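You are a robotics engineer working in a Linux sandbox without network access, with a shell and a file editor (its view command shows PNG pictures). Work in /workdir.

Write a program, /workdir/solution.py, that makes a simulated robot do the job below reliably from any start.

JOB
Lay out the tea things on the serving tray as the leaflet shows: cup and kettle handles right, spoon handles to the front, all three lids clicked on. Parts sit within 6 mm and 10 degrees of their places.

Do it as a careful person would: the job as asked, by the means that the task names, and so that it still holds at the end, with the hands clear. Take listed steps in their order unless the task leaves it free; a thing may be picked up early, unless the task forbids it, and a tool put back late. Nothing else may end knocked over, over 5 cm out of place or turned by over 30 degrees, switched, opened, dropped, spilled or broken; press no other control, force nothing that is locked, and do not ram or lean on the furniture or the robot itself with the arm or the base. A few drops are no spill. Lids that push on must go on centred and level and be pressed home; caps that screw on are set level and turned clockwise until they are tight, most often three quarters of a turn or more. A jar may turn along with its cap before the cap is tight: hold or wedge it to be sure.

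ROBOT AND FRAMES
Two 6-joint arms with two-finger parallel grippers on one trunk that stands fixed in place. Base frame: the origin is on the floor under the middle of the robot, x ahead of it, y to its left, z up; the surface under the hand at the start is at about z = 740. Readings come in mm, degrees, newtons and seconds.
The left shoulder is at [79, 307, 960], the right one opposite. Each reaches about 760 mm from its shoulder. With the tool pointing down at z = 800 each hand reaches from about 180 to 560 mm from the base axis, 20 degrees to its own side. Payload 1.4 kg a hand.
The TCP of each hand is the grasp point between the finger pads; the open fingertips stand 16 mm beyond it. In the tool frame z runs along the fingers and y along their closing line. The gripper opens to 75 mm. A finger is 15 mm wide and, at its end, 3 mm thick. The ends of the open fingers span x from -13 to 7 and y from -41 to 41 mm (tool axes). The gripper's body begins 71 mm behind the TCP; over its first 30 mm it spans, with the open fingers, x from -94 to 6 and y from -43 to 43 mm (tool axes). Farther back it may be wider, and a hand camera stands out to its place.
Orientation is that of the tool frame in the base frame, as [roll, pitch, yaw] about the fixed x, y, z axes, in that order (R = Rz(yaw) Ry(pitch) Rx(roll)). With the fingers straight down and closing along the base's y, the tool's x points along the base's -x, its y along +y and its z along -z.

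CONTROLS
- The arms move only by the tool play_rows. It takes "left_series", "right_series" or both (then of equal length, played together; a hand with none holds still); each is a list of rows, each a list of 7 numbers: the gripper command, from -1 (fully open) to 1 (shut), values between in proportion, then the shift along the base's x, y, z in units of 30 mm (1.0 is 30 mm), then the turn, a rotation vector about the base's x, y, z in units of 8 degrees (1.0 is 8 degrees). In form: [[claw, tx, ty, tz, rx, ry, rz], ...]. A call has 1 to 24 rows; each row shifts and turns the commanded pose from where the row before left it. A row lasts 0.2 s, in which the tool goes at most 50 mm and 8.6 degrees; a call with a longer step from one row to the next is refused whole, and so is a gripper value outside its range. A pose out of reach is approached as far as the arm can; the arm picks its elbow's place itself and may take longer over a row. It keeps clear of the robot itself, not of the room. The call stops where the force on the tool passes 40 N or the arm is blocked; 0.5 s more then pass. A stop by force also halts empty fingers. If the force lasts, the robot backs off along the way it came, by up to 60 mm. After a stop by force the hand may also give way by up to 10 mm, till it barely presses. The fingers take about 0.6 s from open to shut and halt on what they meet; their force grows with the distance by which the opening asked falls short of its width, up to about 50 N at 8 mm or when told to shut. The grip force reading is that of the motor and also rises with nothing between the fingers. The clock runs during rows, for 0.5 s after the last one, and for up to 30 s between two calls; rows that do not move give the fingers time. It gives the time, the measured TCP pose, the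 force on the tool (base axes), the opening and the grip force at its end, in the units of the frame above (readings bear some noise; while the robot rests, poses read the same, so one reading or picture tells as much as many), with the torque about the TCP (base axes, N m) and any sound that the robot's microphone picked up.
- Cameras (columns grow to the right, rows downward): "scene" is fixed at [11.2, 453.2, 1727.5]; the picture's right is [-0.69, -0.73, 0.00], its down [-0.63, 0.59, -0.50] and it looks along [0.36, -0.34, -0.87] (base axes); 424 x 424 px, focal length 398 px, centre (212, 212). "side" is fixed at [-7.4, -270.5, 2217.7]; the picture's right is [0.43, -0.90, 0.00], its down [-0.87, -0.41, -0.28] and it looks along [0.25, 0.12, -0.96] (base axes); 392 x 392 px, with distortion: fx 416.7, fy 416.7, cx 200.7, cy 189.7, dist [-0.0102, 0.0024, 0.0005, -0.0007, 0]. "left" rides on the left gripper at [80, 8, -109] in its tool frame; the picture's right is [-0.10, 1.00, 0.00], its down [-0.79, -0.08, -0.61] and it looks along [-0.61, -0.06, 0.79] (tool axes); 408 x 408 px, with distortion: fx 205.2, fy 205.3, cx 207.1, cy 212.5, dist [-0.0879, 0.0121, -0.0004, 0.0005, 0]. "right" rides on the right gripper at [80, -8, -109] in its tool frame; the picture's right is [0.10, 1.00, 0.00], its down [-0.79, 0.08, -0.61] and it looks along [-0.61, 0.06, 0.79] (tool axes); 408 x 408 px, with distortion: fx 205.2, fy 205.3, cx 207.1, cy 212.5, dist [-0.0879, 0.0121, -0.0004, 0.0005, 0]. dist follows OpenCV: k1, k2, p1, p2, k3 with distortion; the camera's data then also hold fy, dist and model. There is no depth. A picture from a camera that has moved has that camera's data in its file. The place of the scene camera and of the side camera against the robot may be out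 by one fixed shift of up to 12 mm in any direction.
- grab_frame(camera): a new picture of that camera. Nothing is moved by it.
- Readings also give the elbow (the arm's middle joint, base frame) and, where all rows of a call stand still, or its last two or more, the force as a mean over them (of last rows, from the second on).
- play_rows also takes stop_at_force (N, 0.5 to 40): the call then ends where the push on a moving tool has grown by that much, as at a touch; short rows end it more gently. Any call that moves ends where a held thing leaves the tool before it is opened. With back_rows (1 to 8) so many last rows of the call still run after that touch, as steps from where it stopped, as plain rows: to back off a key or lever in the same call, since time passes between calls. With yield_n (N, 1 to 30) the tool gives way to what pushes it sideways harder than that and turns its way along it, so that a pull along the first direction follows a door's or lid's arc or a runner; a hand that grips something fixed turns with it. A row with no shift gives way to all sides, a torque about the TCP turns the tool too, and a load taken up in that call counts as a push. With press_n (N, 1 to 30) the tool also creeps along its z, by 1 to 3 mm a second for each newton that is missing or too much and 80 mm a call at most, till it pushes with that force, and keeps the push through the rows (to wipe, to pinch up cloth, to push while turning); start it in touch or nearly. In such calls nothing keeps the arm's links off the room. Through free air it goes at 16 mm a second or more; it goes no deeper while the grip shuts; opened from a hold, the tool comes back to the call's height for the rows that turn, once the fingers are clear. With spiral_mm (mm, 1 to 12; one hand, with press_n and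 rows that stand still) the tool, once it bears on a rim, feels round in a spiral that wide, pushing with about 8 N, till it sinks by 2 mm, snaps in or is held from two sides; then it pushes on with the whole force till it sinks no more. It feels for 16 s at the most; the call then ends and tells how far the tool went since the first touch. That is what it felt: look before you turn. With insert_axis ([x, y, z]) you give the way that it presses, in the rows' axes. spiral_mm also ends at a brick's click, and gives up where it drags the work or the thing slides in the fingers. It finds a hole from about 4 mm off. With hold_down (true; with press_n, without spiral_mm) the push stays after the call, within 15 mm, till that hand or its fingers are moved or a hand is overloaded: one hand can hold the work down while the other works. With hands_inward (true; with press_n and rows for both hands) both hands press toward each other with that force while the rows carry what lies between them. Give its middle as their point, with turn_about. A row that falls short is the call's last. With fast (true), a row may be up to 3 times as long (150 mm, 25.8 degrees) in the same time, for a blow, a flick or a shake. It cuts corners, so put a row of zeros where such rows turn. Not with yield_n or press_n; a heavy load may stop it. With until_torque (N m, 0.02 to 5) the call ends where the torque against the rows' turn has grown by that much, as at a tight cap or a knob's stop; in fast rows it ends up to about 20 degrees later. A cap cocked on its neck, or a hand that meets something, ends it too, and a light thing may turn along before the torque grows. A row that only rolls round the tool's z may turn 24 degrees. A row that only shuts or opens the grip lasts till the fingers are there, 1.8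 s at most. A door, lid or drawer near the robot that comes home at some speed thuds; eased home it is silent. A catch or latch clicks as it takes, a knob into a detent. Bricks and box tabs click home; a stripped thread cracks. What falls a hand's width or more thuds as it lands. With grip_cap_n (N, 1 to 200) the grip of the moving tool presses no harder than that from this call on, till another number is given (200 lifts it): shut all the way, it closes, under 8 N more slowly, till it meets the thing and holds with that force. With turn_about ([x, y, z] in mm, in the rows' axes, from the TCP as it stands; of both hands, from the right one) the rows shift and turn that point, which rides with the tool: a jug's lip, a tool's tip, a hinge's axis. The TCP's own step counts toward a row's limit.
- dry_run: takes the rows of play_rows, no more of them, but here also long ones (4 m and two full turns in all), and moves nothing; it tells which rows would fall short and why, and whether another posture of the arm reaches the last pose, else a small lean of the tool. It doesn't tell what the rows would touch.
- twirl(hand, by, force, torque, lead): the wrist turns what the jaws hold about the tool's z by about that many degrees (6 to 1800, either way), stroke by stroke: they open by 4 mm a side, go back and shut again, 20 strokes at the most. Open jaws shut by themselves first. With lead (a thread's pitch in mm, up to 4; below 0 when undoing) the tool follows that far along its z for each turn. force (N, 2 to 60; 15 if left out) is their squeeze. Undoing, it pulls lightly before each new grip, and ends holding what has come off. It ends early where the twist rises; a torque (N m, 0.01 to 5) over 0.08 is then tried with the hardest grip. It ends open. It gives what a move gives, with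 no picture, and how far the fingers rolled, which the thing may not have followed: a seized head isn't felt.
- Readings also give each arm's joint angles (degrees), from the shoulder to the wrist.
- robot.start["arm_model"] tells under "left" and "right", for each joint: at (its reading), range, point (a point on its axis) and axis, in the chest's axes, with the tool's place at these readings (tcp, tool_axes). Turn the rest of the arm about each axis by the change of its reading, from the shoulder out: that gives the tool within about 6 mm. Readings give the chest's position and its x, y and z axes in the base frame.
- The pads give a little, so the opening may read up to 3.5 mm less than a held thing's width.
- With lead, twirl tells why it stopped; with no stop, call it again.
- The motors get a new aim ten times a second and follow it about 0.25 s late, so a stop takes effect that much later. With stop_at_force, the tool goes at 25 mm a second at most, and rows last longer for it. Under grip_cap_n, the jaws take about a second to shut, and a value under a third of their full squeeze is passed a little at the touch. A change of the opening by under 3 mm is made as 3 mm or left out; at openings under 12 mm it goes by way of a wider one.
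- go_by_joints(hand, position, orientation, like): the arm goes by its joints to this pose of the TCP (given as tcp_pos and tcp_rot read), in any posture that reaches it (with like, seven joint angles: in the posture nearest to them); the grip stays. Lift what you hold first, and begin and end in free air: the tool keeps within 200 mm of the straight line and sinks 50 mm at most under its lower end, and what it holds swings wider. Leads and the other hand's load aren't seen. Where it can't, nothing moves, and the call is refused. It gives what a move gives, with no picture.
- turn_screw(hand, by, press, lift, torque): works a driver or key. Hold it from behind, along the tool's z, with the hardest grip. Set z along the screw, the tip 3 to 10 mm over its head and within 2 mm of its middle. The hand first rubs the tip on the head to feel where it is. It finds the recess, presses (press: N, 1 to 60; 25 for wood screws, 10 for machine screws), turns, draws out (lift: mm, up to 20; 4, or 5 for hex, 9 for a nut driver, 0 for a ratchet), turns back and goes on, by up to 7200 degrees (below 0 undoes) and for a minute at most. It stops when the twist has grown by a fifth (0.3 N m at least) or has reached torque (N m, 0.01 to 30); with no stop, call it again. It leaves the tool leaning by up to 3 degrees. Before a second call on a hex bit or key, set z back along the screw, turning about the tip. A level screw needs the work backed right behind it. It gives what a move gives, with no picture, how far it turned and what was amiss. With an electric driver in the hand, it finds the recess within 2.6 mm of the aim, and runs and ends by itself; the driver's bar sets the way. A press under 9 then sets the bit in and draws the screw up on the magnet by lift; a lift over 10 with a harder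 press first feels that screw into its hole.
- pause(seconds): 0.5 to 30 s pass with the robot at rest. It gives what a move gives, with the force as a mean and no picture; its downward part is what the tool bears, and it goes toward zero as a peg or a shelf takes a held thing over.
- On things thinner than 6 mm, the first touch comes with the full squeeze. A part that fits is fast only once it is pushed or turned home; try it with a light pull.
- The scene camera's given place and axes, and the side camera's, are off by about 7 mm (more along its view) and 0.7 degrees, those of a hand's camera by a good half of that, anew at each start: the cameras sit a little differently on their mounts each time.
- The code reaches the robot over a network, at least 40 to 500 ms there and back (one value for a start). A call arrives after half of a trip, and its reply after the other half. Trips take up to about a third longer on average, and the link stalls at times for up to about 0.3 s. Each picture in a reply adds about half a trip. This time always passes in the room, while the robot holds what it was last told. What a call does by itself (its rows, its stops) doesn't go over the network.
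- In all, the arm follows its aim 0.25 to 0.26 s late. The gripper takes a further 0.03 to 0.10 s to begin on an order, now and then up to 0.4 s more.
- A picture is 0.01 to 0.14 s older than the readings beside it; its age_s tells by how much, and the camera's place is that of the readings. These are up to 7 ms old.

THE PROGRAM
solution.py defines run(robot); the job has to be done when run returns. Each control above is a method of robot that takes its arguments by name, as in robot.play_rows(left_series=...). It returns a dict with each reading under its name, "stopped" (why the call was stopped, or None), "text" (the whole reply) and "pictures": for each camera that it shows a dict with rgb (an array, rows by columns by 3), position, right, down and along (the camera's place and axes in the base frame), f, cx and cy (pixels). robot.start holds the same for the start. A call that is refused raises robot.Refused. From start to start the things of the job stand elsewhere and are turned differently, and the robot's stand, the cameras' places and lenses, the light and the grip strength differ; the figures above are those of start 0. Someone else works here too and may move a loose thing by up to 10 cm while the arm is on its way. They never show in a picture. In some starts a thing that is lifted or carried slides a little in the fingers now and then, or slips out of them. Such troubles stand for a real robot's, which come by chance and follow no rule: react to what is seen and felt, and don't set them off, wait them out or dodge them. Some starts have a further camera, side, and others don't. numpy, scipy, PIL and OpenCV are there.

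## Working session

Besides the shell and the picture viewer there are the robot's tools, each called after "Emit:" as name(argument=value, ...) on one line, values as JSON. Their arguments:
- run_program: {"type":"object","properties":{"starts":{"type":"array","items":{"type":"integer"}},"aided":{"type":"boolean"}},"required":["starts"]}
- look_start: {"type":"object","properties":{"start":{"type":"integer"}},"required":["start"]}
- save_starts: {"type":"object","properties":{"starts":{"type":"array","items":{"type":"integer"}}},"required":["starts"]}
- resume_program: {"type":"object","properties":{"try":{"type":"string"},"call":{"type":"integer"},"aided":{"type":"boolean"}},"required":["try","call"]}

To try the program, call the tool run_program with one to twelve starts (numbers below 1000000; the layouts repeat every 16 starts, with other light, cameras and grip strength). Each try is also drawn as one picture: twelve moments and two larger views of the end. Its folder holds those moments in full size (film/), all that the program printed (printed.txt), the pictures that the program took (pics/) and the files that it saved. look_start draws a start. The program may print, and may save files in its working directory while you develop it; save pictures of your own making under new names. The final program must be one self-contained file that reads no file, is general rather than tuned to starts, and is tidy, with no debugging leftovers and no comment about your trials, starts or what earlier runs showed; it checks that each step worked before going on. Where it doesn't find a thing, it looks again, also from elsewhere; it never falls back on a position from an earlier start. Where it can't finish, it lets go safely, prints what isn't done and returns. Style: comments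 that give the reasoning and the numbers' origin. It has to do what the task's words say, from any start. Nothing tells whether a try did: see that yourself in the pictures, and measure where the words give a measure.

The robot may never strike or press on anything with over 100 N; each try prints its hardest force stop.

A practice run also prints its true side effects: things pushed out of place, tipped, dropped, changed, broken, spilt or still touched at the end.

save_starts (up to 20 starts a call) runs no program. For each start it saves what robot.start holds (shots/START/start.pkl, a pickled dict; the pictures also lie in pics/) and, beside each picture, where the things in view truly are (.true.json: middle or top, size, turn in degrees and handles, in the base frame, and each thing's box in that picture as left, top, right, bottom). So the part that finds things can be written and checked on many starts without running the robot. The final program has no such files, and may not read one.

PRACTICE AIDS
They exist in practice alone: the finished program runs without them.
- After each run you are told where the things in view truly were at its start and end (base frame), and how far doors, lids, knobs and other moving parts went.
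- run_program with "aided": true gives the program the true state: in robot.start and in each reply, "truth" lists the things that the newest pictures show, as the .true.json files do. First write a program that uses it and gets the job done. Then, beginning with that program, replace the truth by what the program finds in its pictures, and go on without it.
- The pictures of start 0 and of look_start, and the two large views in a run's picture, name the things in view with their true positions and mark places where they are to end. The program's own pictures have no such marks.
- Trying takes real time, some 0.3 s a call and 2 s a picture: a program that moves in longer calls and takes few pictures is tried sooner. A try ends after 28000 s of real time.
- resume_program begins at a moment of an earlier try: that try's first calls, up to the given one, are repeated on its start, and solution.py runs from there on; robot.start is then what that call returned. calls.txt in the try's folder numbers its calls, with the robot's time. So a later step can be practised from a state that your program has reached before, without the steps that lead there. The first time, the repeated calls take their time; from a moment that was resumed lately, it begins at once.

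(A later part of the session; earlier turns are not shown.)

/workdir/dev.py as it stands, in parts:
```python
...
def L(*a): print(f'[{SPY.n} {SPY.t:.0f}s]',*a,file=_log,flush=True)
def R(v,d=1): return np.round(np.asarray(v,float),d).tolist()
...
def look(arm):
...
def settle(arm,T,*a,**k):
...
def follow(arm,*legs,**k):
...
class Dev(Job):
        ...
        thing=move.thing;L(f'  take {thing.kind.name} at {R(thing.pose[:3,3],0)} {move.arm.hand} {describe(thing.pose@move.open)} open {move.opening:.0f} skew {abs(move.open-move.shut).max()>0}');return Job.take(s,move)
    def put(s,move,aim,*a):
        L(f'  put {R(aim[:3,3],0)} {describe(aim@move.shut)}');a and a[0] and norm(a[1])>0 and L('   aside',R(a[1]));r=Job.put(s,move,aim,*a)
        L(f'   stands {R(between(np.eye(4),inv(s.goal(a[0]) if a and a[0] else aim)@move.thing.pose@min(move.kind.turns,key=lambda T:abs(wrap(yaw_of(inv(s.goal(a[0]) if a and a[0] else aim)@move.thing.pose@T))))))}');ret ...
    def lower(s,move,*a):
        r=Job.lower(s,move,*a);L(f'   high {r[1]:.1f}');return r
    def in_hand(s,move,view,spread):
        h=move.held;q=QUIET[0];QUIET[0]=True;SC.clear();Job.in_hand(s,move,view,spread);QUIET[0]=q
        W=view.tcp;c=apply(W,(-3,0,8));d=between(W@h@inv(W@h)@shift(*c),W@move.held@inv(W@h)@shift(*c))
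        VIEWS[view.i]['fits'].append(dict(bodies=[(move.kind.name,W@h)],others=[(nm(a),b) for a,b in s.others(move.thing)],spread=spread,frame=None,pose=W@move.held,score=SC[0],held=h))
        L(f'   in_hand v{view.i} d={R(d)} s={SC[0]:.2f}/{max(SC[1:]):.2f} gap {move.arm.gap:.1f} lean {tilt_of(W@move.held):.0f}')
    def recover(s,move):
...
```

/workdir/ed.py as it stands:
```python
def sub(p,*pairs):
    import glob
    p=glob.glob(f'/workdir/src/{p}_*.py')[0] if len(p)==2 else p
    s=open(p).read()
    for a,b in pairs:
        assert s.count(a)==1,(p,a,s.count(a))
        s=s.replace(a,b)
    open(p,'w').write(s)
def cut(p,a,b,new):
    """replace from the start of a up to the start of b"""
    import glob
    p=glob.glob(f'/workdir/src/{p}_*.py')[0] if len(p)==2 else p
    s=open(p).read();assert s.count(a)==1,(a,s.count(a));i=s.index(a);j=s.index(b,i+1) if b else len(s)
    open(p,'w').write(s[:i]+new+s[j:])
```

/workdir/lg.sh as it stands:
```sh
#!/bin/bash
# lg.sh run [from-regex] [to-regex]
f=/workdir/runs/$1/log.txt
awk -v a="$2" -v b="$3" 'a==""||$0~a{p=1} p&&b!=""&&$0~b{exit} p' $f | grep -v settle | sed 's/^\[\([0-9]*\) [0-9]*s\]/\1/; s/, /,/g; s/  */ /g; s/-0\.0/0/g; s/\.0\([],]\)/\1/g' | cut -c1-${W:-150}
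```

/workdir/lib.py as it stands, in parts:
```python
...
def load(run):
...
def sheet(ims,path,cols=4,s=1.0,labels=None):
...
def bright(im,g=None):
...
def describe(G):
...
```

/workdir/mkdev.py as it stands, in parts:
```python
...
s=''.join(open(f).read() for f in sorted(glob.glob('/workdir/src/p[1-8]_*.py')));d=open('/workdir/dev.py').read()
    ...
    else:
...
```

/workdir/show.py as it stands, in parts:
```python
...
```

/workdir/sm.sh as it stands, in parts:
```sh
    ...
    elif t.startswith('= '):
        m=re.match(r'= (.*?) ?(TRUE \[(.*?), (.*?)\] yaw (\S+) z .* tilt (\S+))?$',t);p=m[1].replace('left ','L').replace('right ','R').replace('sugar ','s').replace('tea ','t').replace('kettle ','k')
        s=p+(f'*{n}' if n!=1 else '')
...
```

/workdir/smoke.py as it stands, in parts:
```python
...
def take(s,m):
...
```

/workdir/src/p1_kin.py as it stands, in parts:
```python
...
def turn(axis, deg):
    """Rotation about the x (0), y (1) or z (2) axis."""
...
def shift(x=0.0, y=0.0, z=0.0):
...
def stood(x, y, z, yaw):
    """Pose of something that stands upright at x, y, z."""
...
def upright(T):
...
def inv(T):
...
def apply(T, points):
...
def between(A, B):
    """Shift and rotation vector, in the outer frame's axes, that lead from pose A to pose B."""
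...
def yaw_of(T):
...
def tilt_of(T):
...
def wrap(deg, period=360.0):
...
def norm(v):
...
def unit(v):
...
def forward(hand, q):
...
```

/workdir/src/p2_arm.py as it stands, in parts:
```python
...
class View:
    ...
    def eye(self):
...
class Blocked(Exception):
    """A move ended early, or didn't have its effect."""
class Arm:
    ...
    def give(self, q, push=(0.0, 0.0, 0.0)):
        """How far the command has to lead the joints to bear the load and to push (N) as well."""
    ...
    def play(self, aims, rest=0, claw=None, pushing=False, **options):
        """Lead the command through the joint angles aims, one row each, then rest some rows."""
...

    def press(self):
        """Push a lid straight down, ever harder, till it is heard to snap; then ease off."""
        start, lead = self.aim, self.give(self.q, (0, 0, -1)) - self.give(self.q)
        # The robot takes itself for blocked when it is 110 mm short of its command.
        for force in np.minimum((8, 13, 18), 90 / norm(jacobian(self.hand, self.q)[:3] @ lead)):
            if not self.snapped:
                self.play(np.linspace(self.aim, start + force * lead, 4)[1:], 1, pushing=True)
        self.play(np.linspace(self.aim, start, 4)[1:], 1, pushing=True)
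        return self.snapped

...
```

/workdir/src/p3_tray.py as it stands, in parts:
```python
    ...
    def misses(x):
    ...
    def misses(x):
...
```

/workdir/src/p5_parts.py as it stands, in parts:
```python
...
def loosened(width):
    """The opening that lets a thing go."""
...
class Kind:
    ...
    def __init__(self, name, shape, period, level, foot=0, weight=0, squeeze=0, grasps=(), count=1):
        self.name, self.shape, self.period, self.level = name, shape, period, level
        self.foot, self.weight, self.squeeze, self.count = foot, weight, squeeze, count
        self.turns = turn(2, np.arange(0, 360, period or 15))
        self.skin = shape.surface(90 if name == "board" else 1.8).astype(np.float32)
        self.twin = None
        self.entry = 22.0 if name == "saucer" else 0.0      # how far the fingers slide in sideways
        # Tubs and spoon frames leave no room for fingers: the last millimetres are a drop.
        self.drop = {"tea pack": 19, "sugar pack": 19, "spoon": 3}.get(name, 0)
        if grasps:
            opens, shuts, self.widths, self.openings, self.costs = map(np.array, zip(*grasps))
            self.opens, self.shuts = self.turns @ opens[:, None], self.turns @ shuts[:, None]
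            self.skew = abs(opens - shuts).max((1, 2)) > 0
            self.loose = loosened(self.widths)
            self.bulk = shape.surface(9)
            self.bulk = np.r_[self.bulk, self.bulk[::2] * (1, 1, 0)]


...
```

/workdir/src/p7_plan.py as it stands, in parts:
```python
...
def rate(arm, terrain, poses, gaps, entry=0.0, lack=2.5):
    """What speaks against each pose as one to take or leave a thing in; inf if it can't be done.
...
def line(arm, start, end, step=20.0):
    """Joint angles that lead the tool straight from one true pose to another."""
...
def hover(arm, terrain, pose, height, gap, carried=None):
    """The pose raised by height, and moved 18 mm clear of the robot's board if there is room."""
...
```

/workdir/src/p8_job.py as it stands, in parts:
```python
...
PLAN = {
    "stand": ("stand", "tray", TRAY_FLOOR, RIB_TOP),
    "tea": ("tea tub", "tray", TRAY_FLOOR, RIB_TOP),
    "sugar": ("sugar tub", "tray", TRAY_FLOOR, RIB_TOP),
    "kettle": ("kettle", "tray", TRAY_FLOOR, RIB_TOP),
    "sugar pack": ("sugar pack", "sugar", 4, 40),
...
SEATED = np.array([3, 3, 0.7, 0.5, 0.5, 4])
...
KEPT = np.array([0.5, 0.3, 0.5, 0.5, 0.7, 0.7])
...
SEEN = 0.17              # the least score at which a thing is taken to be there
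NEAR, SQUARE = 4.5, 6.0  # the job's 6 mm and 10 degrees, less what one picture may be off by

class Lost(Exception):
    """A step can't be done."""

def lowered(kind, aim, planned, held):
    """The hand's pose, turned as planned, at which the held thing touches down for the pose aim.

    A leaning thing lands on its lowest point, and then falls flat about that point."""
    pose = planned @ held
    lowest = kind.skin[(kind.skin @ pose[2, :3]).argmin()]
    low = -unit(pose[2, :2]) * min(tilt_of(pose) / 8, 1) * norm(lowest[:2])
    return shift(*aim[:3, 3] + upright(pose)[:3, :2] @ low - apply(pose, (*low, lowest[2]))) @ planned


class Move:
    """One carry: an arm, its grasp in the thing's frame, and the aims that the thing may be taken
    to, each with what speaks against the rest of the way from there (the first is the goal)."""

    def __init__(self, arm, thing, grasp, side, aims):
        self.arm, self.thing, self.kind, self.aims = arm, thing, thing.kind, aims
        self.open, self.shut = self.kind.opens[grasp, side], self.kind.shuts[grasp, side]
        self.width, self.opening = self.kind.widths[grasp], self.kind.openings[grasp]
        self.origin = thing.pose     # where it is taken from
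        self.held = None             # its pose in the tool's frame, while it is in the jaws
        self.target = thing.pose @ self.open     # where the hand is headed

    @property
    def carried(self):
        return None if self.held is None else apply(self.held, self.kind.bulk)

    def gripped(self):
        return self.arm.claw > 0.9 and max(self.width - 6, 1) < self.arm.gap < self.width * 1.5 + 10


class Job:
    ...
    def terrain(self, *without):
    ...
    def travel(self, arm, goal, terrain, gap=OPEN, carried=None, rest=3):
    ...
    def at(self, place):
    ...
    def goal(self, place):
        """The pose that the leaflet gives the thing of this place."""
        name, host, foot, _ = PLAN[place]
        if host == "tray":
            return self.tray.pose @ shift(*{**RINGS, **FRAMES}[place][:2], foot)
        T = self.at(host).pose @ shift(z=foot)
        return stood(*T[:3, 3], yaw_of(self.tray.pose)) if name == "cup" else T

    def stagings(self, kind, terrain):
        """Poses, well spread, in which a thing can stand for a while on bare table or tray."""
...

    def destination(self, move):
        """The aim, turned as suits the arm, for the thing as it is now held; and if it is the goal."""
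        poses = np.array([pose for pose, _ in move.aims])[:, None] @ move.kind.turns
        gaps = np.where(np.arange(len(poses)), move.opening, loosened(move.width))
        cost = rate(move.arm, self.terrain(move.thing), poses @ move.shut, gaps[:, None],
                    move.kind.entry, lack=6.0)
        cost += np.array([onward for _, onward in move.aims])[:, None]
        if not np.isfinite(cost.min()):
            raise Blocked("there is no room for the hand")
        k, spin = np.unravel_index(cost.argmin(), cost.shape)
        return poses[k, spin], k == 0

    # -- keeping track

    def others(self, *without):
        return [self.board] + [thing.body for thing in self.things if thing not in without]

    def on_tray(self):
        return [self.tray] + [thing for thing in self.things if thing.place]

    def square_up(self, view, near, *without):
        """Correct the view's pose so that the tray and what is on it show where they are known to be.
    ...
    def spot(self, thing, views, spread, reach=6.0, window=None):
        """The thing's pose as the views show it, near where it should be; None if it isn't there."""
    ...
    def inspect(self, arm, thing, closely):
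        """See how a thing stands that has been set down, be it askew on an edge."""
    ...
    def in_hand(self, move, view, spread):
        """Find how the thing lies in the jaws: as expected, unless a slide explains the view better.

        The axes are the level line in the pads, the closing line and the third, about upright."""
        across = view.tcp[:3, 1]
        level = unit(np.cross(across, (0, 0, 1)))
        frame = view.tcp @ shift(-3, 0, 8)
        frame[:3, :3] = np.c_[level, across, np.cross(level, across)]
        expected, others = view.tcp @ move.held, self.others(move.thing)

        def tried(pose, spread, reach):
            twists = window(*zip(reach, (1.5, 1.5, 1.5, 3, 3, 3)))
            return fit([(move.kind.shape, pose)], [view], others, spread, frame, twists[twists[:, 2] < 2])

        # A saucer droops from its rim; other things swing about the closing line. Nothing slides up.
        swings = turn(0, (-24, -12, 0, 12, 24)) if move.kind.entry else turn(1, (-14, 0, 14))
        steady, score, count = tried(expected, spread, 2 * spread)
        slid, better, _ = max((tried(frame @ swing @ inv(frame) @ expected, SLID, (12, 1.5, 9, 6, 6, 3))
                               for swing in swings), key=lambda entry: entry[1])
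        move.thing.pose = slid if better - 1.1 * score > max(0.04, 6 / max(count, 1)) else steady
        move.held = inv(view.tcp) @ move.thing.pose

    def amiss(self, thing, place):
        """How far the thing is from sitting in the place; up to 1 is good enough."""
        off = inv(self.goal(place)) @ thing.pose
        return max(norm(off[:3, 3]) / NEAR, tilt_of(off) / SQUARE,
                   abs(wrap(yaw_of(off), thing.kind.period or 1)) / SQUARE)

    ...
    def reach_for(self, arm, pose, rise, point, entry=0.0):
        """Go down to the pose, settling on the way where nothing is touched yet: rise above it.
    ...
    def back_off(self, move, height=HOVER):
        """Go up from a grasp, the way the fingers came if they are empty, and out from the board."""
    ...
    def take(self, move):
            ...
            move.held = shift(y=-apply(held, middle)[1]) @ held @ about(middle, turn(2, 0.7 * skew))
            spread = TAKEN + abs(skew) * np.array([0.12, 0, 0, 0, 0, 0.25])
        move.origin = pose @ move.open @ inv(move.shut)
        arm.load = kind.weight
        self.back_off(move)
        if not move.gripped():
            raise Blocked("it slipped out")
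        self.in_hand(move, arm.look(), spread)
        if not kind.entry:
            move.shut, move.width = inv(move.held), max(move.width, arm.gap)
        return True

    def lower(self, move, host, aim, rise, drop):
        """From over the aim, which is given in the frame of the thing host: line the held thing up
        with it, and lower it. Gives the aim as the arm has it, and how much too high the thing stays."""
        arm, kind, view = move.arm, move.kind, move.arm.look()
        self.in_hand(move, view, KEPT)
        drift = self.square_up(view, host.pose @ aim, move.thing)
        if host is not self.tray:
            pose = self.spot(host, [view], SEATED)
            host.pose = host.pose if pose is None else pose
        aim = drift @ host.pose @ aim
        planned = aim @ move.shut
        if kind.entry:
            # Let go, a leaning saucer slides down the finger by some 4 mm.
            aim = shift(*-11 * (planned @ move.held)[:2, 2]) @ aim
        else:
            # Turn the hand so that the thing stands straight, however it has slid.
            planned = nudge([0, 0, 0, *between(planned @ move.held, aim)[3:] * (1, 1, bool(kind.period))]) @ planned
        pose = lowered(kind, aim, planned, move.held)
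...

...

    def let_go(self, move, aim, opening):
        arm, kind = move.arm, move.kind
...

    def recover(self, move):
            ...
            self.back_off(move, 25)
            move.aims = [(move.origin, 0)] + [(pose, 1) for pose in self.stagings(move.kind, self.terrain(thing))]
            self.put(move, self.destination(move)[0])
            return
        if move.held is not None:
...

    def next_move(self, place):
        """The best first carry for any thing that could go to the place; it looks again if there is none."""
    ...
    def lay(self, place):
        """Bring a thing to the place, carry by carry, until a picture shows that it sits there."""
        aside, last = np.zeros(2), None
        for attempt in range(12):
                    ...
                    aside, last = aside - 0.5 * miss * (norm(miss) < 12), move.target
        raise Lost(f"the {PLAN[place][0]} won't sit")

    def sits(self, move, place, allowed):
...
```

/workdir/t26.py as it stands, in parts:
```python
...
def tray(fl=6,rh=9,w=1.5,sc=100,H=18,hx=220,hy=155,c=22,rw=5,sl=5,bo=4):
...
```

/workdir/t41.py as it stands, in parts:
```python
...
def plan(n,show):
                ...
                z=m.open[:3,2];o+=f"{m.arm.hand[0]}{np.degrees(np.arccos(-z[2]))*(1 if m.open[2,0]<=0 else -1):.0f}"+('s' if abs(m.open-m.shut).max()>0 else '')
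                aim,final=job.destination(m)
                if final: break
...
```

Emit:
run_program(starts=[3,4], aided=true)

```text
start 3: the program ran to its end; ended at 1557 s after 848 calls; force stops 0; side effects: none; picture: runs/032_start3/film.png
truly, at the start (base frame, mm): serving tray middle [302.0, 45.0, 749.0], turned -90.0 degrees; small guest kettle middle [458.0, 501.0, 810.0], turned -81.0 degrees; small fluted glass middle [281.0, 530.0, 790.0], turned -81.0 degrees; banded napkin pack middle [314.0, 423.0, 777.0], turned 9.0 degrees; rimmed cork coaster middle [377.0, -518.0, 746.0], turned 113.0 degrees; round napkin stand middle [635.0, -523.0, 768.0], turned -14.0 degrees; blue-rimmed saucer middle [209.0, -308.0, 748.0], turned -85.0 degrees; blue-banded cup middle [354.0, -266.0, 771.0], turned -150.0 degrees; black-handled spoon middle [518.0, 47.0, 745.0], turned 1.0 degrees; blue-rimmed saucer middle [200.0, -512.0, 748.0], turned -178.0 degrees; blue-banded cup middle [367.0, -404.0, 771.0], turned 175.0 degrees; black-handled spoon middle [566.0, 29.0, 745.0], turned 0.0 degrees; pink tea tub middle [480.0, -283.0, 760.0], turned -92.0 degrees; tea bag pack middle [778.0, -351.0, 757.0], turned 6.0 degrees; pink sugar tub middle [555.0, -168.0, 760.0], turned 6.0 degrees; sugar sachet pack middle [715.0, -249.0, 757.0], turned 158.0 degrees
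truly, at the end (base frame, mm): serving tray middle [302.0, 45.0, 749.0], turned -90.0 degrees; small guest kettle middle [372.0, -105.0, 813.0], turned -91.0 degrees; small fluted glass middle [209.0, -116.0, 802.0], turned -23.0 degrees; banded napkin pack middle [392.0, 206.0, 787.0], turned -88.0 degrees; rimmed cork coaster middle [206.0, -117.0, 752.0], turned -116.0 degrees; round napkin stand middle [392.0, 204.0, 774.0], turned 91.0 degrees; blue-rimmed saucer middle [226.0, 189.0, 755.0], turned -31.0 degrees; blue-banded cup middle [354.0, -266.0, 771.0], turned -150.0 degrees; black-handled spoon middle [227.0, 109.0, 751.0], turned -89.0 degrees; blue-rimmed saucer middle [225.0, 27.0, 754.0], turned -162.0 degrees; blue-banded cup middle [367.0, -404.0, 771.0], turned 175.0 degrees; black-handled spoon middle [224.0, -55.0, 751.0], turned -90.0 degrees; pink tea tub middle [391.0, 107.0, 766.0], turned -90.0 degrees; tea bag pack middle [391.0, 108.0, 767.0], turned 91.0 degrees; pink sugar tub middle [392.0, 31.0, 766.0], turned -90.0 degrees; sugar sachet pack middle [392.0, 33.0, 767.0], turned -89.0 degrees
FAILED glass Lost('the glass is not to be seen')
cpu 86

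start 4: the program ran to its end; ended at 552 s after 309 calls; force stops 0; side effects: none; picture: runs/032_start4/film.png
truly, at the start (base frame, mm): serving tray middle [332.0, 54.0, 749.0], turned -91.0 degrees; small guest kettle middle [496.0, 500.0, 810.0], turned -69.0 degrees; small fluted glass middle [317.0, 493.0, 790.0], turned -69.0 degrees; banded napkin pack middle [370.0, 395.0, 777.0], turned 21.0 degrees; rimmed cork coaster middle [290.0, -576.0, 746.0], turned -131.0 degrees; round napkin stand middle [618.0, -517.0, 768.0], turned -176.0 degrees; blue-rimmed saucer middle [196.0, -305.0, 748.0], turned -90.0 degrees; blue-banded cup middle [359.0, -252.0, 771.0], turned -154.0 degrees; black-handled spoon middle [532.0, -46.0, 745.0], turned 0.0 degrees; blue-rimmed saucer middle [204.0, -450.0, 748.0], turned -84.0 degrees; blue-banded cup middle [370.0, -365.0, 771.0], turned 176.0 degrees; black-handled spoon middle [580.0, -40.0, 745.0], turned -5.0 degrees; pink tea tub middle [567.0, -216.0, 760.0], turned -86.0 degrees; tea bag pack middle [633.0, -383.0, 757.0], turned 61.0 degrees; pink sugar tub middle [533.0, -307.0, 760.0], turned 69.0 degrees; sugar sachet pack middle [676.0, -277.0, 757.0], turned 61.0 degrees
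truly, at the end (base frame, mm): serving tray middle [332.0, 54.0, 749.0], turned -91.0 degrees; small guest kettle middle [399.0, -96.0, 813.0], turned -93.0 degrees; small fluted glass middle [317.0, 493.0, 790.0], turned -69.0 degrees; banded napkin pack middle [422.0, 217.0, 787.0], turned -90.0 degrees; rimmed cork coaster middle [290.0, -576.0, 746.0], turned -131.0 degrees; round napkin stand middle [423.0, 213.0, 774.0], turned -90.0 degrees; blue-rimmed saucer middle [196.0, -305.0, 748.0], turned -90.0 degrees; blue-banded cup middle [359.0, -252.0, 771.0], turned -154.0 degrees; black-handled spoon middle [532.0, -46.0, 745.0], turned 0.0 degrees; blue-rimmed saucer middle [204.0, -450.0, 748.0], turned -84.0 degrees; blue-banded cup middle [370.0, -365.0, 771.0], turned 176.0 degrees; black-handled spoon middle [580.0, -40.0, 745.0], turned -5.0 degrees; pink tea tub middle [419.0, 119.0, 766.0], turned -90.0 degrees; tea bag pack middle [416.0, 121.0, 767.0], turned 91.0 degrees; pink sugar tub middle [418.0, 41.0, 766.0], turned 90.0 degrees; sugar sachet pack middle [414.0, 43.0, 767.0], turned 90.0 degrees
FAILED sugar lid Lost("the sugar lid won't sit")
cpu 43
```

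```bash
cd /workdir && ./sm.sh 032_start3 032_start4; W=120 ./lg.sh 032_start4 "SUGAR LID" | head -24;  W=130 ./lg.sh 032_start3 "GLASS" | head -24
```

```text
== 032_start3
stand*2 . . kettle BAD(5mm,-1.0,t2) spack*2 tpack*2 napkins BAD(5mm,2.0,t0) . tlid [nosnapx2] . Rsaucer*3 [R:the jaws missed it,LF] Lsaucer BAD(5mm,0.0,t1) . sweet*2 . Rspoon*2 glass BAD(6mm,0.0,t14) [!the held thing left ,R:stopped in row 9 (left,LF,SV] FAILED glass Lost('the glass is not to be seen')
== 032_start4
stand*2 . . kettle BAD(5mm,-2.0,t2) spack BAD(5mm,1.0,t0) tpack BAD(5mm,2.0,t0) napkins BAD(6mm,1.0,t0) slid [R:there is no room for tx11] FAILED sugar lid Lost("the sugar lid won't sit")
283 SUGAR LID cpu 40
283 take sugar lid at [447,-536,740] right tilt 52 at [422,-514,756] open 75 skew False
286 fit v[79] sugar lid d=[-0.9,-1.3,-0.1,0,0.1,-0.9] s=0.59 n=113
292 reached,left [1.5,1.4,0.7,0.1,-0.1,0.2] F [0,0,3]
295 grip 0 gap 58.3 F 37 moved [1.4,1,0.3]
297 in_hand v80 d=[-0.5,0.5,-4.8,11.8,12.2,0.2] s=0.25/0.56 gap 58.3 lean 17
297 blocked: there is no room for the hand
297 RECOVER there is no room for the hand gap 58.3
298 blocked: there is no room for the hand
298 RECOVER there is no room for the hand gap 58.3
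299 blocked: there is no room for the hand
299 RECOVER there is no room for the hand gap 58.3
300 blocked: there is no room for the hand
300 RECOVER there is no room for the hand gap 58.3
301 blocked: there is no room for the hand
301 RECOVER there is no room for the hand gap 58.3
302 blocked: there is no room for the hand
302 RECOVER there is no room for the hand gap 58.3
303 blocked: there is no room for the hand
303 RECOVER there is no room for the hand gap 58.3
304 blocked: there is no room for the hand
304 RECOVER there is no room for the hand gap 58.3
305 blocked: there is no room for the hand
305 RECOVER there is no room for the hand gap 58.3
704 GLASS cpu 77
704 take glass at [278,531,744] left tilt 0 at [276,533,830] open 75 skew False
707 fit v[151] glass d=[0.7,-0.4,-0.1,0,0,-0.3] s=0.91 n=111
712 reached,left [-0.4,0.3,0.2,0.1,0.4,0.1] F [0,-1,2]
713 grip 0 gap 57.7 F 17 moved [0,0.2,-0.2]
715 in_hand v152 d=[-0.4,0.8,-0.3,-0.3,0,-0.6] s=0.80/0.81 gap 57.7 lean 0
715 put [204,-117,749] tilt -2 at [206,-120,835]
717 !! None the held thing left the tool; the commanded pose is now the 
717 blocked: stopped in row 9 (left hand): the held thing left the tool; the commanded pose is now the 
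717 RECOVER stopped in row 9 (left hand): the held thing left the tool; gap 49.9
718 grip 75 gap 74.9 F 0 moved [-0.5,0.1,0.2]
720 LOOK FOR glass
727 find glass [(np.float64(0.09),[197,-27]),(np.float64(0.07),[311,-114]),(np.float64(0.06),[325,-200])]
735 find glass [(np.float64(0.1),[329,99]),(np.float64(0.09),[323,48]),(np.float64(0.07),[308,-16])]
744 blocked: the arm fell short
751 find glass [(np.float64(0.08),[587,21]),(np.float64(0.05),[76,-483]),(np.float64(0.03),[128,-459])]
751 SURVEY
847 survey 21
847 = glass TRUE [-1,5.7] yaw 0.0 z [7,117] tilt 14
847 FAILED glass Lost('the glass is not to be seen')
```

```bash
cd /workdir && python3 - <<'E'
from lib import *
d=load('032_start3');f=[x for x in d['fr'] if 712<x['n']<721]
for x in f: print(x['n'],x['q0'].round(),x['to'].round(),x['q'].round(),describe(forward('left',x['q'])))
ims=[bright(d['log'][i]['rgb'].astype(float)) for i in (152,153,154,155)]
sheet(ims,'v/a.png',4,.8)
E
ls runs/032_start3/film | tail -3; sed -n 715,719p runs/032_start3/calls.txt
```

```text
714 [ 38.  23.  22. -43.   0.  70.] [ 38.  19.  17. -33.   0.  69.] [ 38.  19.  17. -34.  -0.  69.] tilt -2 at [284, 525, 876]
717 [ 38.  19.  17. -34.  -0.  69.] [-61.  52. -15. -33.   2. -90.] [-61.  51. -16. -30.   7. -90.] tilt -9 at [216, -114, 798]
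720 [-61.  51. -16. -30.   7. -90.] [-61.  48. -20. -22.   7. -90.] [-61.  48. -20. -22.   6. -90.] tilt -9 at [217, -111, 843]
09_1138s.png
10_1330s.png
11_1557s.png
715 1311.9 s grab_frame
716 1317.9 s play_rows
717 1320.8 s play_rows
718 1322.4 s play_rows
719 1323.4 s go_by_joints
```

View /workdir/v/a.png

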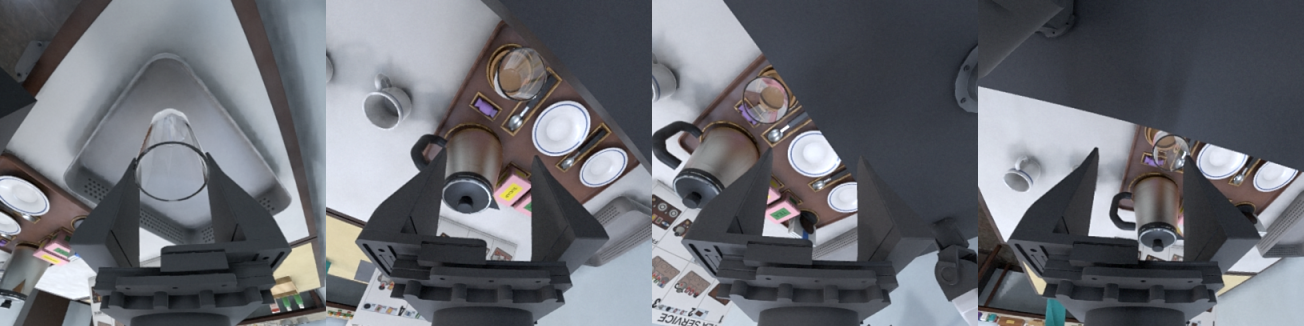

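```bash
cd /workdir && W=110; export W; ./lg.sh 032_start4 "KETTLE cpu" "SUGAR PACK" | cut -d' ' -f2- | tail -11; ./lg.sh 032_start3 "KETTLE cpu" "SUGAR PACK" | cut -d' ' -f2-| tail -11;  for r in 3 4; do grep -E "stands|TRUE" runs/032_start$r/log.txt | grep -B1 TRUE | grep -v "^--" | sed 's/.*\] *\(stands\|=\)//; s/, /,/g; s/ z .* tilt/ t/' | paste - - | cut -c1-110; done
```

```text
put [402,-74,746] tilt 30 at [371,-96,880]
in_hand v61 d=[-0.4,0,-0.6,-0.7,-0.2,-0.5] s=0.42/0.50 gap 4.2 lean 1
fit v[61] tray d=[-1.5,-1.6,-0.4,0,0,-0.1] s=0.42 n=156
reached,left [1.4,-2.4,-2,-0.3,-0.7,-0.5] F [1,-1,7]
high 1.7
grip 20 gap 20.0 F 0 moved [2.6,-2.4,-4.6]
fit v[62] tray d=[-0.6,-0.5,-0.1,0,0,-0.1] s=0.44 n=99
fit v[63] tray d=[-0.5,-0.3,-0.1,0,0,-0.1] s=0.48 n=400
fit v[62,63] kettle d=[-2.2,-2.1,0.3,-0.8,0.4,-2.6] s=0.41 n=281
stands [-2.2,-2.1,0.3,-0.8,0.4,-2.6]
= kettle TRUE [-4.6,-0.8] yaw -2.0 z [3,143] tilt 2
put [374,-86,746] tilt 30 at [343,-109,878]
in_hand v61 d=[0,0,0,0,-0.1,-0.1] s=0.52/0.52 gap 4.7 lean 2
fit v[61] tray d=[-1.5,-0.1,-0.1,0,0,-0.1] s=0.42 n=164
reached,left [4.1,-2.7,-2.9,-0.7,-0.6,0.5] F [0,0,5]
high 2.1
grip 20 gap 20.7 F 0 moved [-0.3,-0.1,0.7]
fit v[62] tray d=[-1,0.8,-0.1,0,0,-0.1] s=0.42 n=120
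fit v[63] tray d=[-0.9,0.3,-0.3,0,0,-0.1] s=0.53 n=419
fit v[62,63] kettle d=[-2.9,-2.8,1.2,-1,0.5,-1] s=0.41 n=286
stands [-2.9,-2.8,1.2,-1,0.5,-1]
= kettle TRUE [-4.4,-1.8] yaw -1.0 z [3,144] tilt 2
 [-2.8,1.8,-0.1,0.5,-0.2,0.2]	 stand TRUE [-0.7,2.8] yaw 1.0 t 0
 [-0.4,-2.0,0.5,-0.4,-0.1,0.1]	 tea TRUE [-0.2,-0.3] yaw 0.0 t 0
 [-0.7,1.9,0.8,-0.0,0.5,0.5]	 sugar TRUE [0.8,3.7] yaw 0.0 t 0
 [-2.9,-2.8,1.2,-1.0,0.5,-1.0]	 kettle TRUE [-4.4,-1.8] yaw -1.0 t 2
 [-1.1,-0.3,0.6,0.2,-0.2,0.4]	 sugar pack TRUE [-1.2,2.7] yaw 1.0 t 0
 [2.2,0.3,1.1,-0.6,-0.8,0.2]	 tea pack TRUE [-1.2,-0.3] yaw 1.0 t 0
 [0.8,0.6,0.4,0.1,-0.4,0.5]	 napkins TRUE [-2.7,3.8] yaw 2.0 t 0
 [-0.9,-1.6,0.0,0.0,-0.0,-0.1]	 right saucer TRUE [-0.4,0.0] yaw 0.0 t 0
 [3.9,-0.0,0.2,-0.0,-0.8,-0.1]	 left saucer TRUE [4.5,1.0] yaw 0.0 t 1
 [0.2,-0.1,0.4,-1.7,1.0,0.2]	 coaster TRUE [1.0,0.7] yaw -0.0 t 0
 [0.7,2.6,0.5,1.2,-0.3,0.7]	 left spoon TRUE [0.8,2.4] yaw 1.0 t 0
 [-1.4,-0.8,2.0,-0.0,-0.0,-1.1]	 right spoon TRUE [-0.4,-0.6] yaw 0.0 t 0
 glass TRUE [-1.0,5.7] yaw 0.0 t 14	
 [-2.8,2.1,-0.4,0.8,-0.4,0.8]	 stand TRUE [-2.3,2.0] yaw 1.0 t 0
 [-0.8,-0.6,0.3,-0.2,-0.2,0.1]	 tea TRUE [-0.7,0.6] yaw 0.0 t 0
 [-1.3,-1.5,0.6,-0.2,0.0,0.4]	 sugar TRUE [-1.7,-0.1] yaw 1.0 t 0
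 [-2.2,-2.1,0.3,-0.8,0.4,-2.6]	 kettle TRUE [-4.6,-0.8] yaw -2.0 t 2
 [2.1,2.4,0.2,-1.1,0.8,0.5]	 sugar pack TRUE [-3.6,-4.1] yaw 1.0 t 0
 [2.4,2.8,0.5,-0.6,0.4,1.2]	 tea pack TRUE [-3.7,-3.5] yaw 2.0 t 0
 [3.2,1.2,0.9,0.1,-0.4,-0.2]	 napkins TRUE [-6.2,0.9] yaw 1.0 t 0
```

```bash
cd /workdir && for p in "SUGAR PACK" "TEA PACK" NAPKINS; do awk -v a="$p" '$0~a{p=1} p&&/put/{q=1} q{print} q&&/grip/{exit}' runs/032_start4/log.txt | sed 's/^\[[^]]*\] *//; s/, /,/g; s/-0\.0/0/g; s/\.0\([],]\)/\1/g' | cut -c1-100; done; python3 show.py 032_start4 65:0:50 65:2:60 66:1:60 67:1:60; python3 - <<'E'
from lib import *
d=load('032_start4')
for i in range(64,79):
    l=d['log'][i];print(i,[f['bodies'][0][0] for f in l['fits']],end='; ')
E
```

```text
put [416,45,770] tilt 52 at [407,45,806]
in_hand v66 d=[0.1,0,0.1,0,-0.2,0] s=0.70/0.70 gap 39.4 lean 0
fit v[66] tray d=[-1.4,-1,-0.2,0,0,-0.1] s=0.47 n=514
fit v[66] sugar tub d=[0.1,0.8,0.1,0.3,0,0] s=0.53 n=146
settle [1.4,-1.5,0.3] -> [0.2,-0.6,-0.4,0.1,0.6,0.1] in 1
reached,left [1.4,-1.1,1.2,0.2,-0.3,-0.3] F [0,0,2]
high -0.9
grip 48 gap 48.4 F 0 moved [-0.2,0.2,-0.1]
put [418,122,769] tilt 37 at [409,122,808]
in_hand v71 d=[-0.4,-0.6,-4.2,0.9,1.1,-1.6] s=0.30/0.57 gap 38.7 lean 2
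fit v[71] tray d=[-0.7,-0.4,0.1,0.1,0,0.1] s=0.54 n=601
fit v[71] tea tub d=[-0.3,0.6,0.3,0.1,-0.1,-0.1] s=0.51 n=124
settle [1.3,-1.5,-1.5] -> [0.6,-0.4,0.8,0.1,0.3,-0.2] in 1
reached,left [1.2,-0.9,-0.6,-0.1,0,-0.1] F [0,0,2]
high 1.4
grip 48 gap 48.6 F 0 moved [-0.1,-0.4,-1.4]
put [421,218,754] tilt -1 at [420,222,820]
in_hand v76 d=[0.1,-0.6,-6.2,-1.7,-0.3,-0.1] s=0.30/0.78 gap 19.4 lean 2
fit v[76] tray d=[0.7,1.2,0.6,0,0.1,-0.1] s=0.51 n=388
fit v[76] stand d=[-0.8,-0.7,0.1,-0.1,0,0.5] s=0.39 n=78
settle [-0.8,-0.8,2] -> [-0.3,-0.4,1.7,-0.3,0,-0.9] in 6
reached,left [1.3,-1.6,-0.1,0.4,-0.3,0.1] F [-2,1,3]
high -0.7
grip 30 gap 30.4 F 0 moved [-0.9,0.4,-3]
64 ['sugar pack']; 65 ['sugar pack']; 66 ['sugar pack', 'tray', 'sugar tub']; 67 ['tray', 'sugar pack']; 68 ['tray', 'sugar pack']; 69 ['tea pack']; 70 ['tea pack']; 71 ['tea pack', 'tray', 'tea tub']; 72 ['tray', 'tea pack']; 73 ['tray', 'tea pack']; 74 ['napkin pack']; 75 ['napkin pack']; 76 ['napkin pack', 'tray', 'stand']; 77 ['tray', 'napkin pack']; 78 ['tray', 'napkin pack']; Traceback (most recent call last):
  File "/workdir/show.py", line 9, in <module>
    f=l['fits'][int(p[1]) if len(p)>1 and p[1] else 0];sh=K[f['bodies'][0][0]].shape
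      ~~~~~~~~~^^^^^^^^^^^^^^^^^^^^^^^^^^^^^^^^^^^^^^^
IndexError: list index out of range
```

```bash
cd /workdir && python3 - <<'E'
from ed import *
sub('p5',('''        self.twin = None
''','''        if shape.low[2] > 0 and grasps:
            self.skin = np.r_[self.skin, self.skin[::4] * (0.85, 0.85, 0)]      # the glass's unseen foot
        self.twin = None
'''))
sub('p2',('''    def press(self):''','''    def unload(self):
        """Take away the lead that bears the load's weight."""
        aim, self.load = self.aim - self.give(self.q), 0.0
        self.play(aim, 1)

    def press(self):'''))
cut('p8','def lowered(','class Move:','')
sub('p8',('NEAR, SQUARE = 4.5, 6.0 ','NEAR, SQUARE = 3.8, 6.0 '),
('''        self.target = thing.pose @ self.open     # where the hand is headed
''','''        self.level = False           # whether the hand is to turn so that it comes down level
        self.target = thing.pose @ self.open     # where the hand is headed
'''),
('''    def gripped(self):''','''    def touch_down(self, aim):
        """The hand's pose at which the held thing touches down for the pose aim.

        A leaning thing lands on its lowest point, and then falls flat about that point."""
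        hand = aim @ (inv(self.held) if self.level else self.shut)
        if self.kind.period:
            hand = turn(2, yaw_of(aim) - yaw_of(hand @ self.held)) @ hand
        pose = hand @ self.held
        lowest = self.kind.skin[(self.kind.skin @ pose[2, :3]).argmin()]
        low = -unit(pose[2, :2]) * min(tilt_of(pose) / 8, 1) * norm(lowest[:2])
        return shift(*aim[:3, 3] + upright(pose)[:3, :2] @ low - apply(pose, (*low, lowest[2]))) @ hand

    def gripped(self):'''),
('''        return stood(*T[:3, 3], yaw_of(self.tray.pose)) if name == "cup" else T
''','''        if name == "napkin pack":
            # Nothing holds it along its slot: halfway between the stand's middle and the outline's.
            T = T @ shift(apply(inv(T), self.goal(host)[:3, 3])[0] / 2)
        return stood(*T[:3, 3], yaw_of(self.tray.pose)) if name == "cup" else T
'''),
('''        move.thing.pose = slid if better - 1.1 * score > max(0.04, 6 / max(count, 1)) else steady
        move.held = inv(view.tcp) @ move.thing.pose
''','''        move.thing.pose = slid if better - 1.1 * score > max(0.04, 6 / max(count, 1)) else steady
        move.held = inv(view.tcp) @ move.thing.pose
        return norm(between(expected, move.thing.pose)) > 5
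'''),
('''explains the view better.

''','''explains the view better.
        Gives whether it has slid far.

'''),
('''        return max(norm(off[:3, 3]) / NEAR,''','''        return max(norm(off[:3, 3] * (1, 1, 0.7)) / NEAR,'''),
('''        if not kind.entry:
            move.shut, move.width = inv(move.held), max(move.width, arm.gap)
        return True''','''        if not kind.entry:
            move.width = max(move.width, arm.gap)
        return True'''))
cut('p8','    def destination(','    # -- keeping track','''    def destination(self, move, place):
        """The aim, turned as suits the arm, for the thing as it is now held; and if it is the place.

        A saucer always comes down leaning. Anything else that has slid too far for the hand to set
        it level is put down so as well, on the way, and taken anew."""
        if place:
            move.aims[0] = shift(z=move.kind.drop) @ self.goal(place), 0
        poses = np.array([pose for pose, _ in move.aims])[:, None] @ move.kind.turns
        gaps = np.full(len(poses), move.opening)
        gaps[:bool(place)] = loosened(move.width)
        cost = rate(move.arm, self.terrain(move.thing), poses[:, :, None] @ [move.shut, inv(move.held)],
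                    gaps[:, None, None], move.kind.entry, lack=6.0)
        cost += np.array([onward for _, onward in move.aims])[:, None, None]
        lean = tilt_of(move.shut @ move.held)
        if move.kind.entry:
            cost[..., 1] = np.inf
        else:
            cost[..., 0] += 1 + lean
            cost[:bool(place) and lean > 4, :, 0] = np.inf
        if not np.isfinite(cost.min()):
            raise Blocked("there is no room for the hand")
        k, spin, move.level = np.unravel_index(cost.argmin(), cost.shape)
        return poses[k, spin], bool(place) and k == 0

'''.replace('cost[:bool(place) and lean > 4, :, 0] = np.inf','if place and lean > 4:\n                cost[0, :, 0] = np.inf'))
cut('p8','    def lower(self','    def let_go(','''    def lower(self, move, view, host, aim, rise, drop):
        """From over the aim, which is given in the frame of the thing host: line the held thing up
        with it, and lower it. Gives the aim as the arm has it, and how much too high the thing stays."""
        arm, point = move.arm, move.held[:3, 3]
        drift = self.square_up(view, host.pose @ aim, move.thing)
        if host is not self.tray:
            pose = self.spot(host, [view], SEATED)
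            host.pose = host.pose if pose is None else pose
        aim = drift @ host.pose @ aim
        if move.kind.entry:
            # Let go, a leaning saucer slides down the finger by some 4 mm.
            aim = shift(*-11 * (aim @ move.shut @ move.held)[:2, 2]) @ aim
        pose = move.touch_down(aim)
        way = self.reach_for(arm, pose, rise + 4, point)
        if rise > 15:
            # On a long way down the joints stray again.
            again = shift(z=0 if drop else 4) @ pose
            arm.follow(line(arm, arm.pose, again, 6), speed=7, rest=1, touch=True)
            arm.settle(again, 1.0, point, tries=3, touch=True)
        if not drop:
            # Aimed a little low, and then left to its weight, the thing is sure to come down.
            arm.follow(line(arm, arm.pose, shift(z=-1.5) @ pose, 6), speed=7, rest=1, touch=True)
            arm.unload()
        elif rise <= 15:
            arm.follow(way, speed=7, rest=1, touch=True)
        return aim, arm.pose[2, 3] - pose[2, 3]

    def put(self, move, place=None, misses=()):
        """Set the held thing down at the best of its aims, and see how it stands. Gives whether that
        was the place. misses: the hand's pose and how far off the thing stood, at earlier goes."""
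        arm, thing, kind, landings = move.arm, move.thing, move.kind, 0
        for _ in range(14):
            aim, final = self.destination(move, place)
            _, host, foot, mouth = PLAN[place] if final else (None, "tray", 0, 3)
            host, drop, lid = self.at(host), kind.drop * final, final and place.endswith("lid")
            rise, terrain, move.target = max(mouth - foot - drop, 0), self.terrain(thing), move.touch_down(aim)
            self.travel(arm, hover(arm, terrain, move.target, rise + 22, arm.gap, move.carried), terrain,
                        arm.gap, move.carried)
            view = arm.look()
            if not move.gripped():
                raise Blocked("it slipped out")
            if self.in_hand(move, view, KEPT):
                continue
            # A miss is likely to come again if the hand is turned as it was then. What keeps landing
            # on an edge is tried 2 mm to one side.
            aside = (landings > 1) * 2 * np.array([np.cos(2.4 * landings), np.sin(2.4 * landings)])
            aside -= final * sum(miss / 2 for pose, miss in misses if norm(between(pose, move.target)[3:]) < 25)
            reached, high = self.lower(move, view, host, inv(host.pose) @ shift(*aside) @ aim, rise, drop)
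            landings += 1
            if arm.press() or landings > 6 if lid else high < 4.5 or kind.entry or not final or landings > 3:
                break
            arm.load = kind.weight
            self.back_off(move, rise + 22 - high)
        else:
            raise Blocked("it keeps sliding in the jaws")
        thing.pose = shift(z=-drop) @ reached
        self.let_go(move, reached, loosened(move.width) if final else move.opening)
        self.inspect(arm, thing, closely=final)
        return final

''')
sub('p8',('''            move.aims = [(move.origin, 0)] + [(pose, 1) for pose in self.stagings(move.kind, self.terrain(thing))]
            self.put(move, self.destination(move)[0])
''','''            move.aims = [(move.origin, 0)] + [(pose, 1) for pose in self.stagings(move.kind, self.terrain(thing))]
            self.put(move)
'''))
cut('p8','        aside, last = np.zeros(2), None','        raise Lost(f"the {PLAN','''        misses = []
        for attempt in range(12):
            with suppress(Blocked):
                if self.move:
                    self.recover(self.move)
                    self.move = None
                self.move = move = self.next_move(place)
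                final = self.take(move) and self.put(move, place, misses)
                self.move = None
                if final and self.sits(move, place, 1 + 0.05 * attempt):
                    move.thing.place = place
                    return
                miss = move.thing.pose[:2, 3] - self.goal(place)[:2, 3]
                if final and norm(miss) < 12:
                    misses.append((move.target, miss))
''')
cut('dev.py','    def put(s,move,aim,*a):','    def lower(','''    def put(s,move,*a):
        r=Job.put(s,move,*a)
        if r: G=s.goal(a[0]);L(f'   stands {R(between(np.eye(4),inv(G)@move.thing.pose@min(move.kind.turns,key=lambda T:abs(wrap(yaw_of(inv(G)@move.thing.pose@T))))))}')
        return r
    def destination(s,move,place):
        aim,f=Job.destination(s,move,place);L(f'  put {"FINAL" if f else "stage"} {R(aim[:3,3],0)} {describe(move.touch_down(aim))} level {move.level}');return aim,f
''')
sub('dev.py',('Job.in_hand(s,move,view,spread);QUIET','r=Job.in_hand(s,move,view,spread);QUIET'),('''lean {tilt_of(W@move.held):.0f}')''','''lean {tilt_of(W@move.held):.0f}');return r'''))
sub('t41.py',('job.destination(m)','(setattr(m,"held",inv(m.shut)),job.destination(m,place))[1]'))
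E
export OMP_NUM_THREADS=1; (NOISE=1 python3 smoke.py 3 > v/o1 2>&1 & NOISE=1 SEED=4 python3 smoke.py 12 > v/o2 2>&1; wait; cat v/o1 v/o2 | cut -c1-400); python3 mkdev.py; W=110 ./lg.sh 032_start3 "RIGHT SAUCER" "LEFT SAUCER" | grep -v "tray d" | head -12
```

```text
3 47s 558 sugar pack*4 [test], tea pack*3, sugar lid*2, right saucer*3, left saucer*3, coaster*6 [test] [test], right spoon*2
12 31s 601 stand*2, tea*2 [test], sugar*3, kettle*2, tea pack*3 [out of reach], sugar lid*2, tea lid*2, left saucer*2 [test], coaster*2, left spoon*3, right spoon*2, glass*3, left cup*2
421 RIGHT SAUCER cpu 47
421 take saucer at [209,-309,740] left tilt -36 at [198,-258,764] open 20 skew False
424 fit v[104] saucer d=[-1.2,2.3,-0.2,0,0,0.2] s=0.65 n=65
430 reached,left [-1.9,-0.8,-0.4,0,0.2,-0.4] F [-4,8,2]
436 grip 0 gap 0.0 F 10 moved [-4.6,-1.3,2.2]
436 blocked: the jaws missed it
436 RECOVER the jaws missed it gap 0.0
438 grip 20 gap 19.9 F 0 moved [0.1,0.1,-0.2]
440 LOOK FOR saucer
447 find saucer [(np.float64(0.53),[225,-325]),(np.float64(0.09),[252,-227])]
447 take saucer at [201,-513,741] right tilt -56 at [156,-535,762] open 20 skew False
449 fit v[108] saucer d=[-1.2,-2.2,-1,-0.2,0,-0.6] s=0.65 n=217
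```

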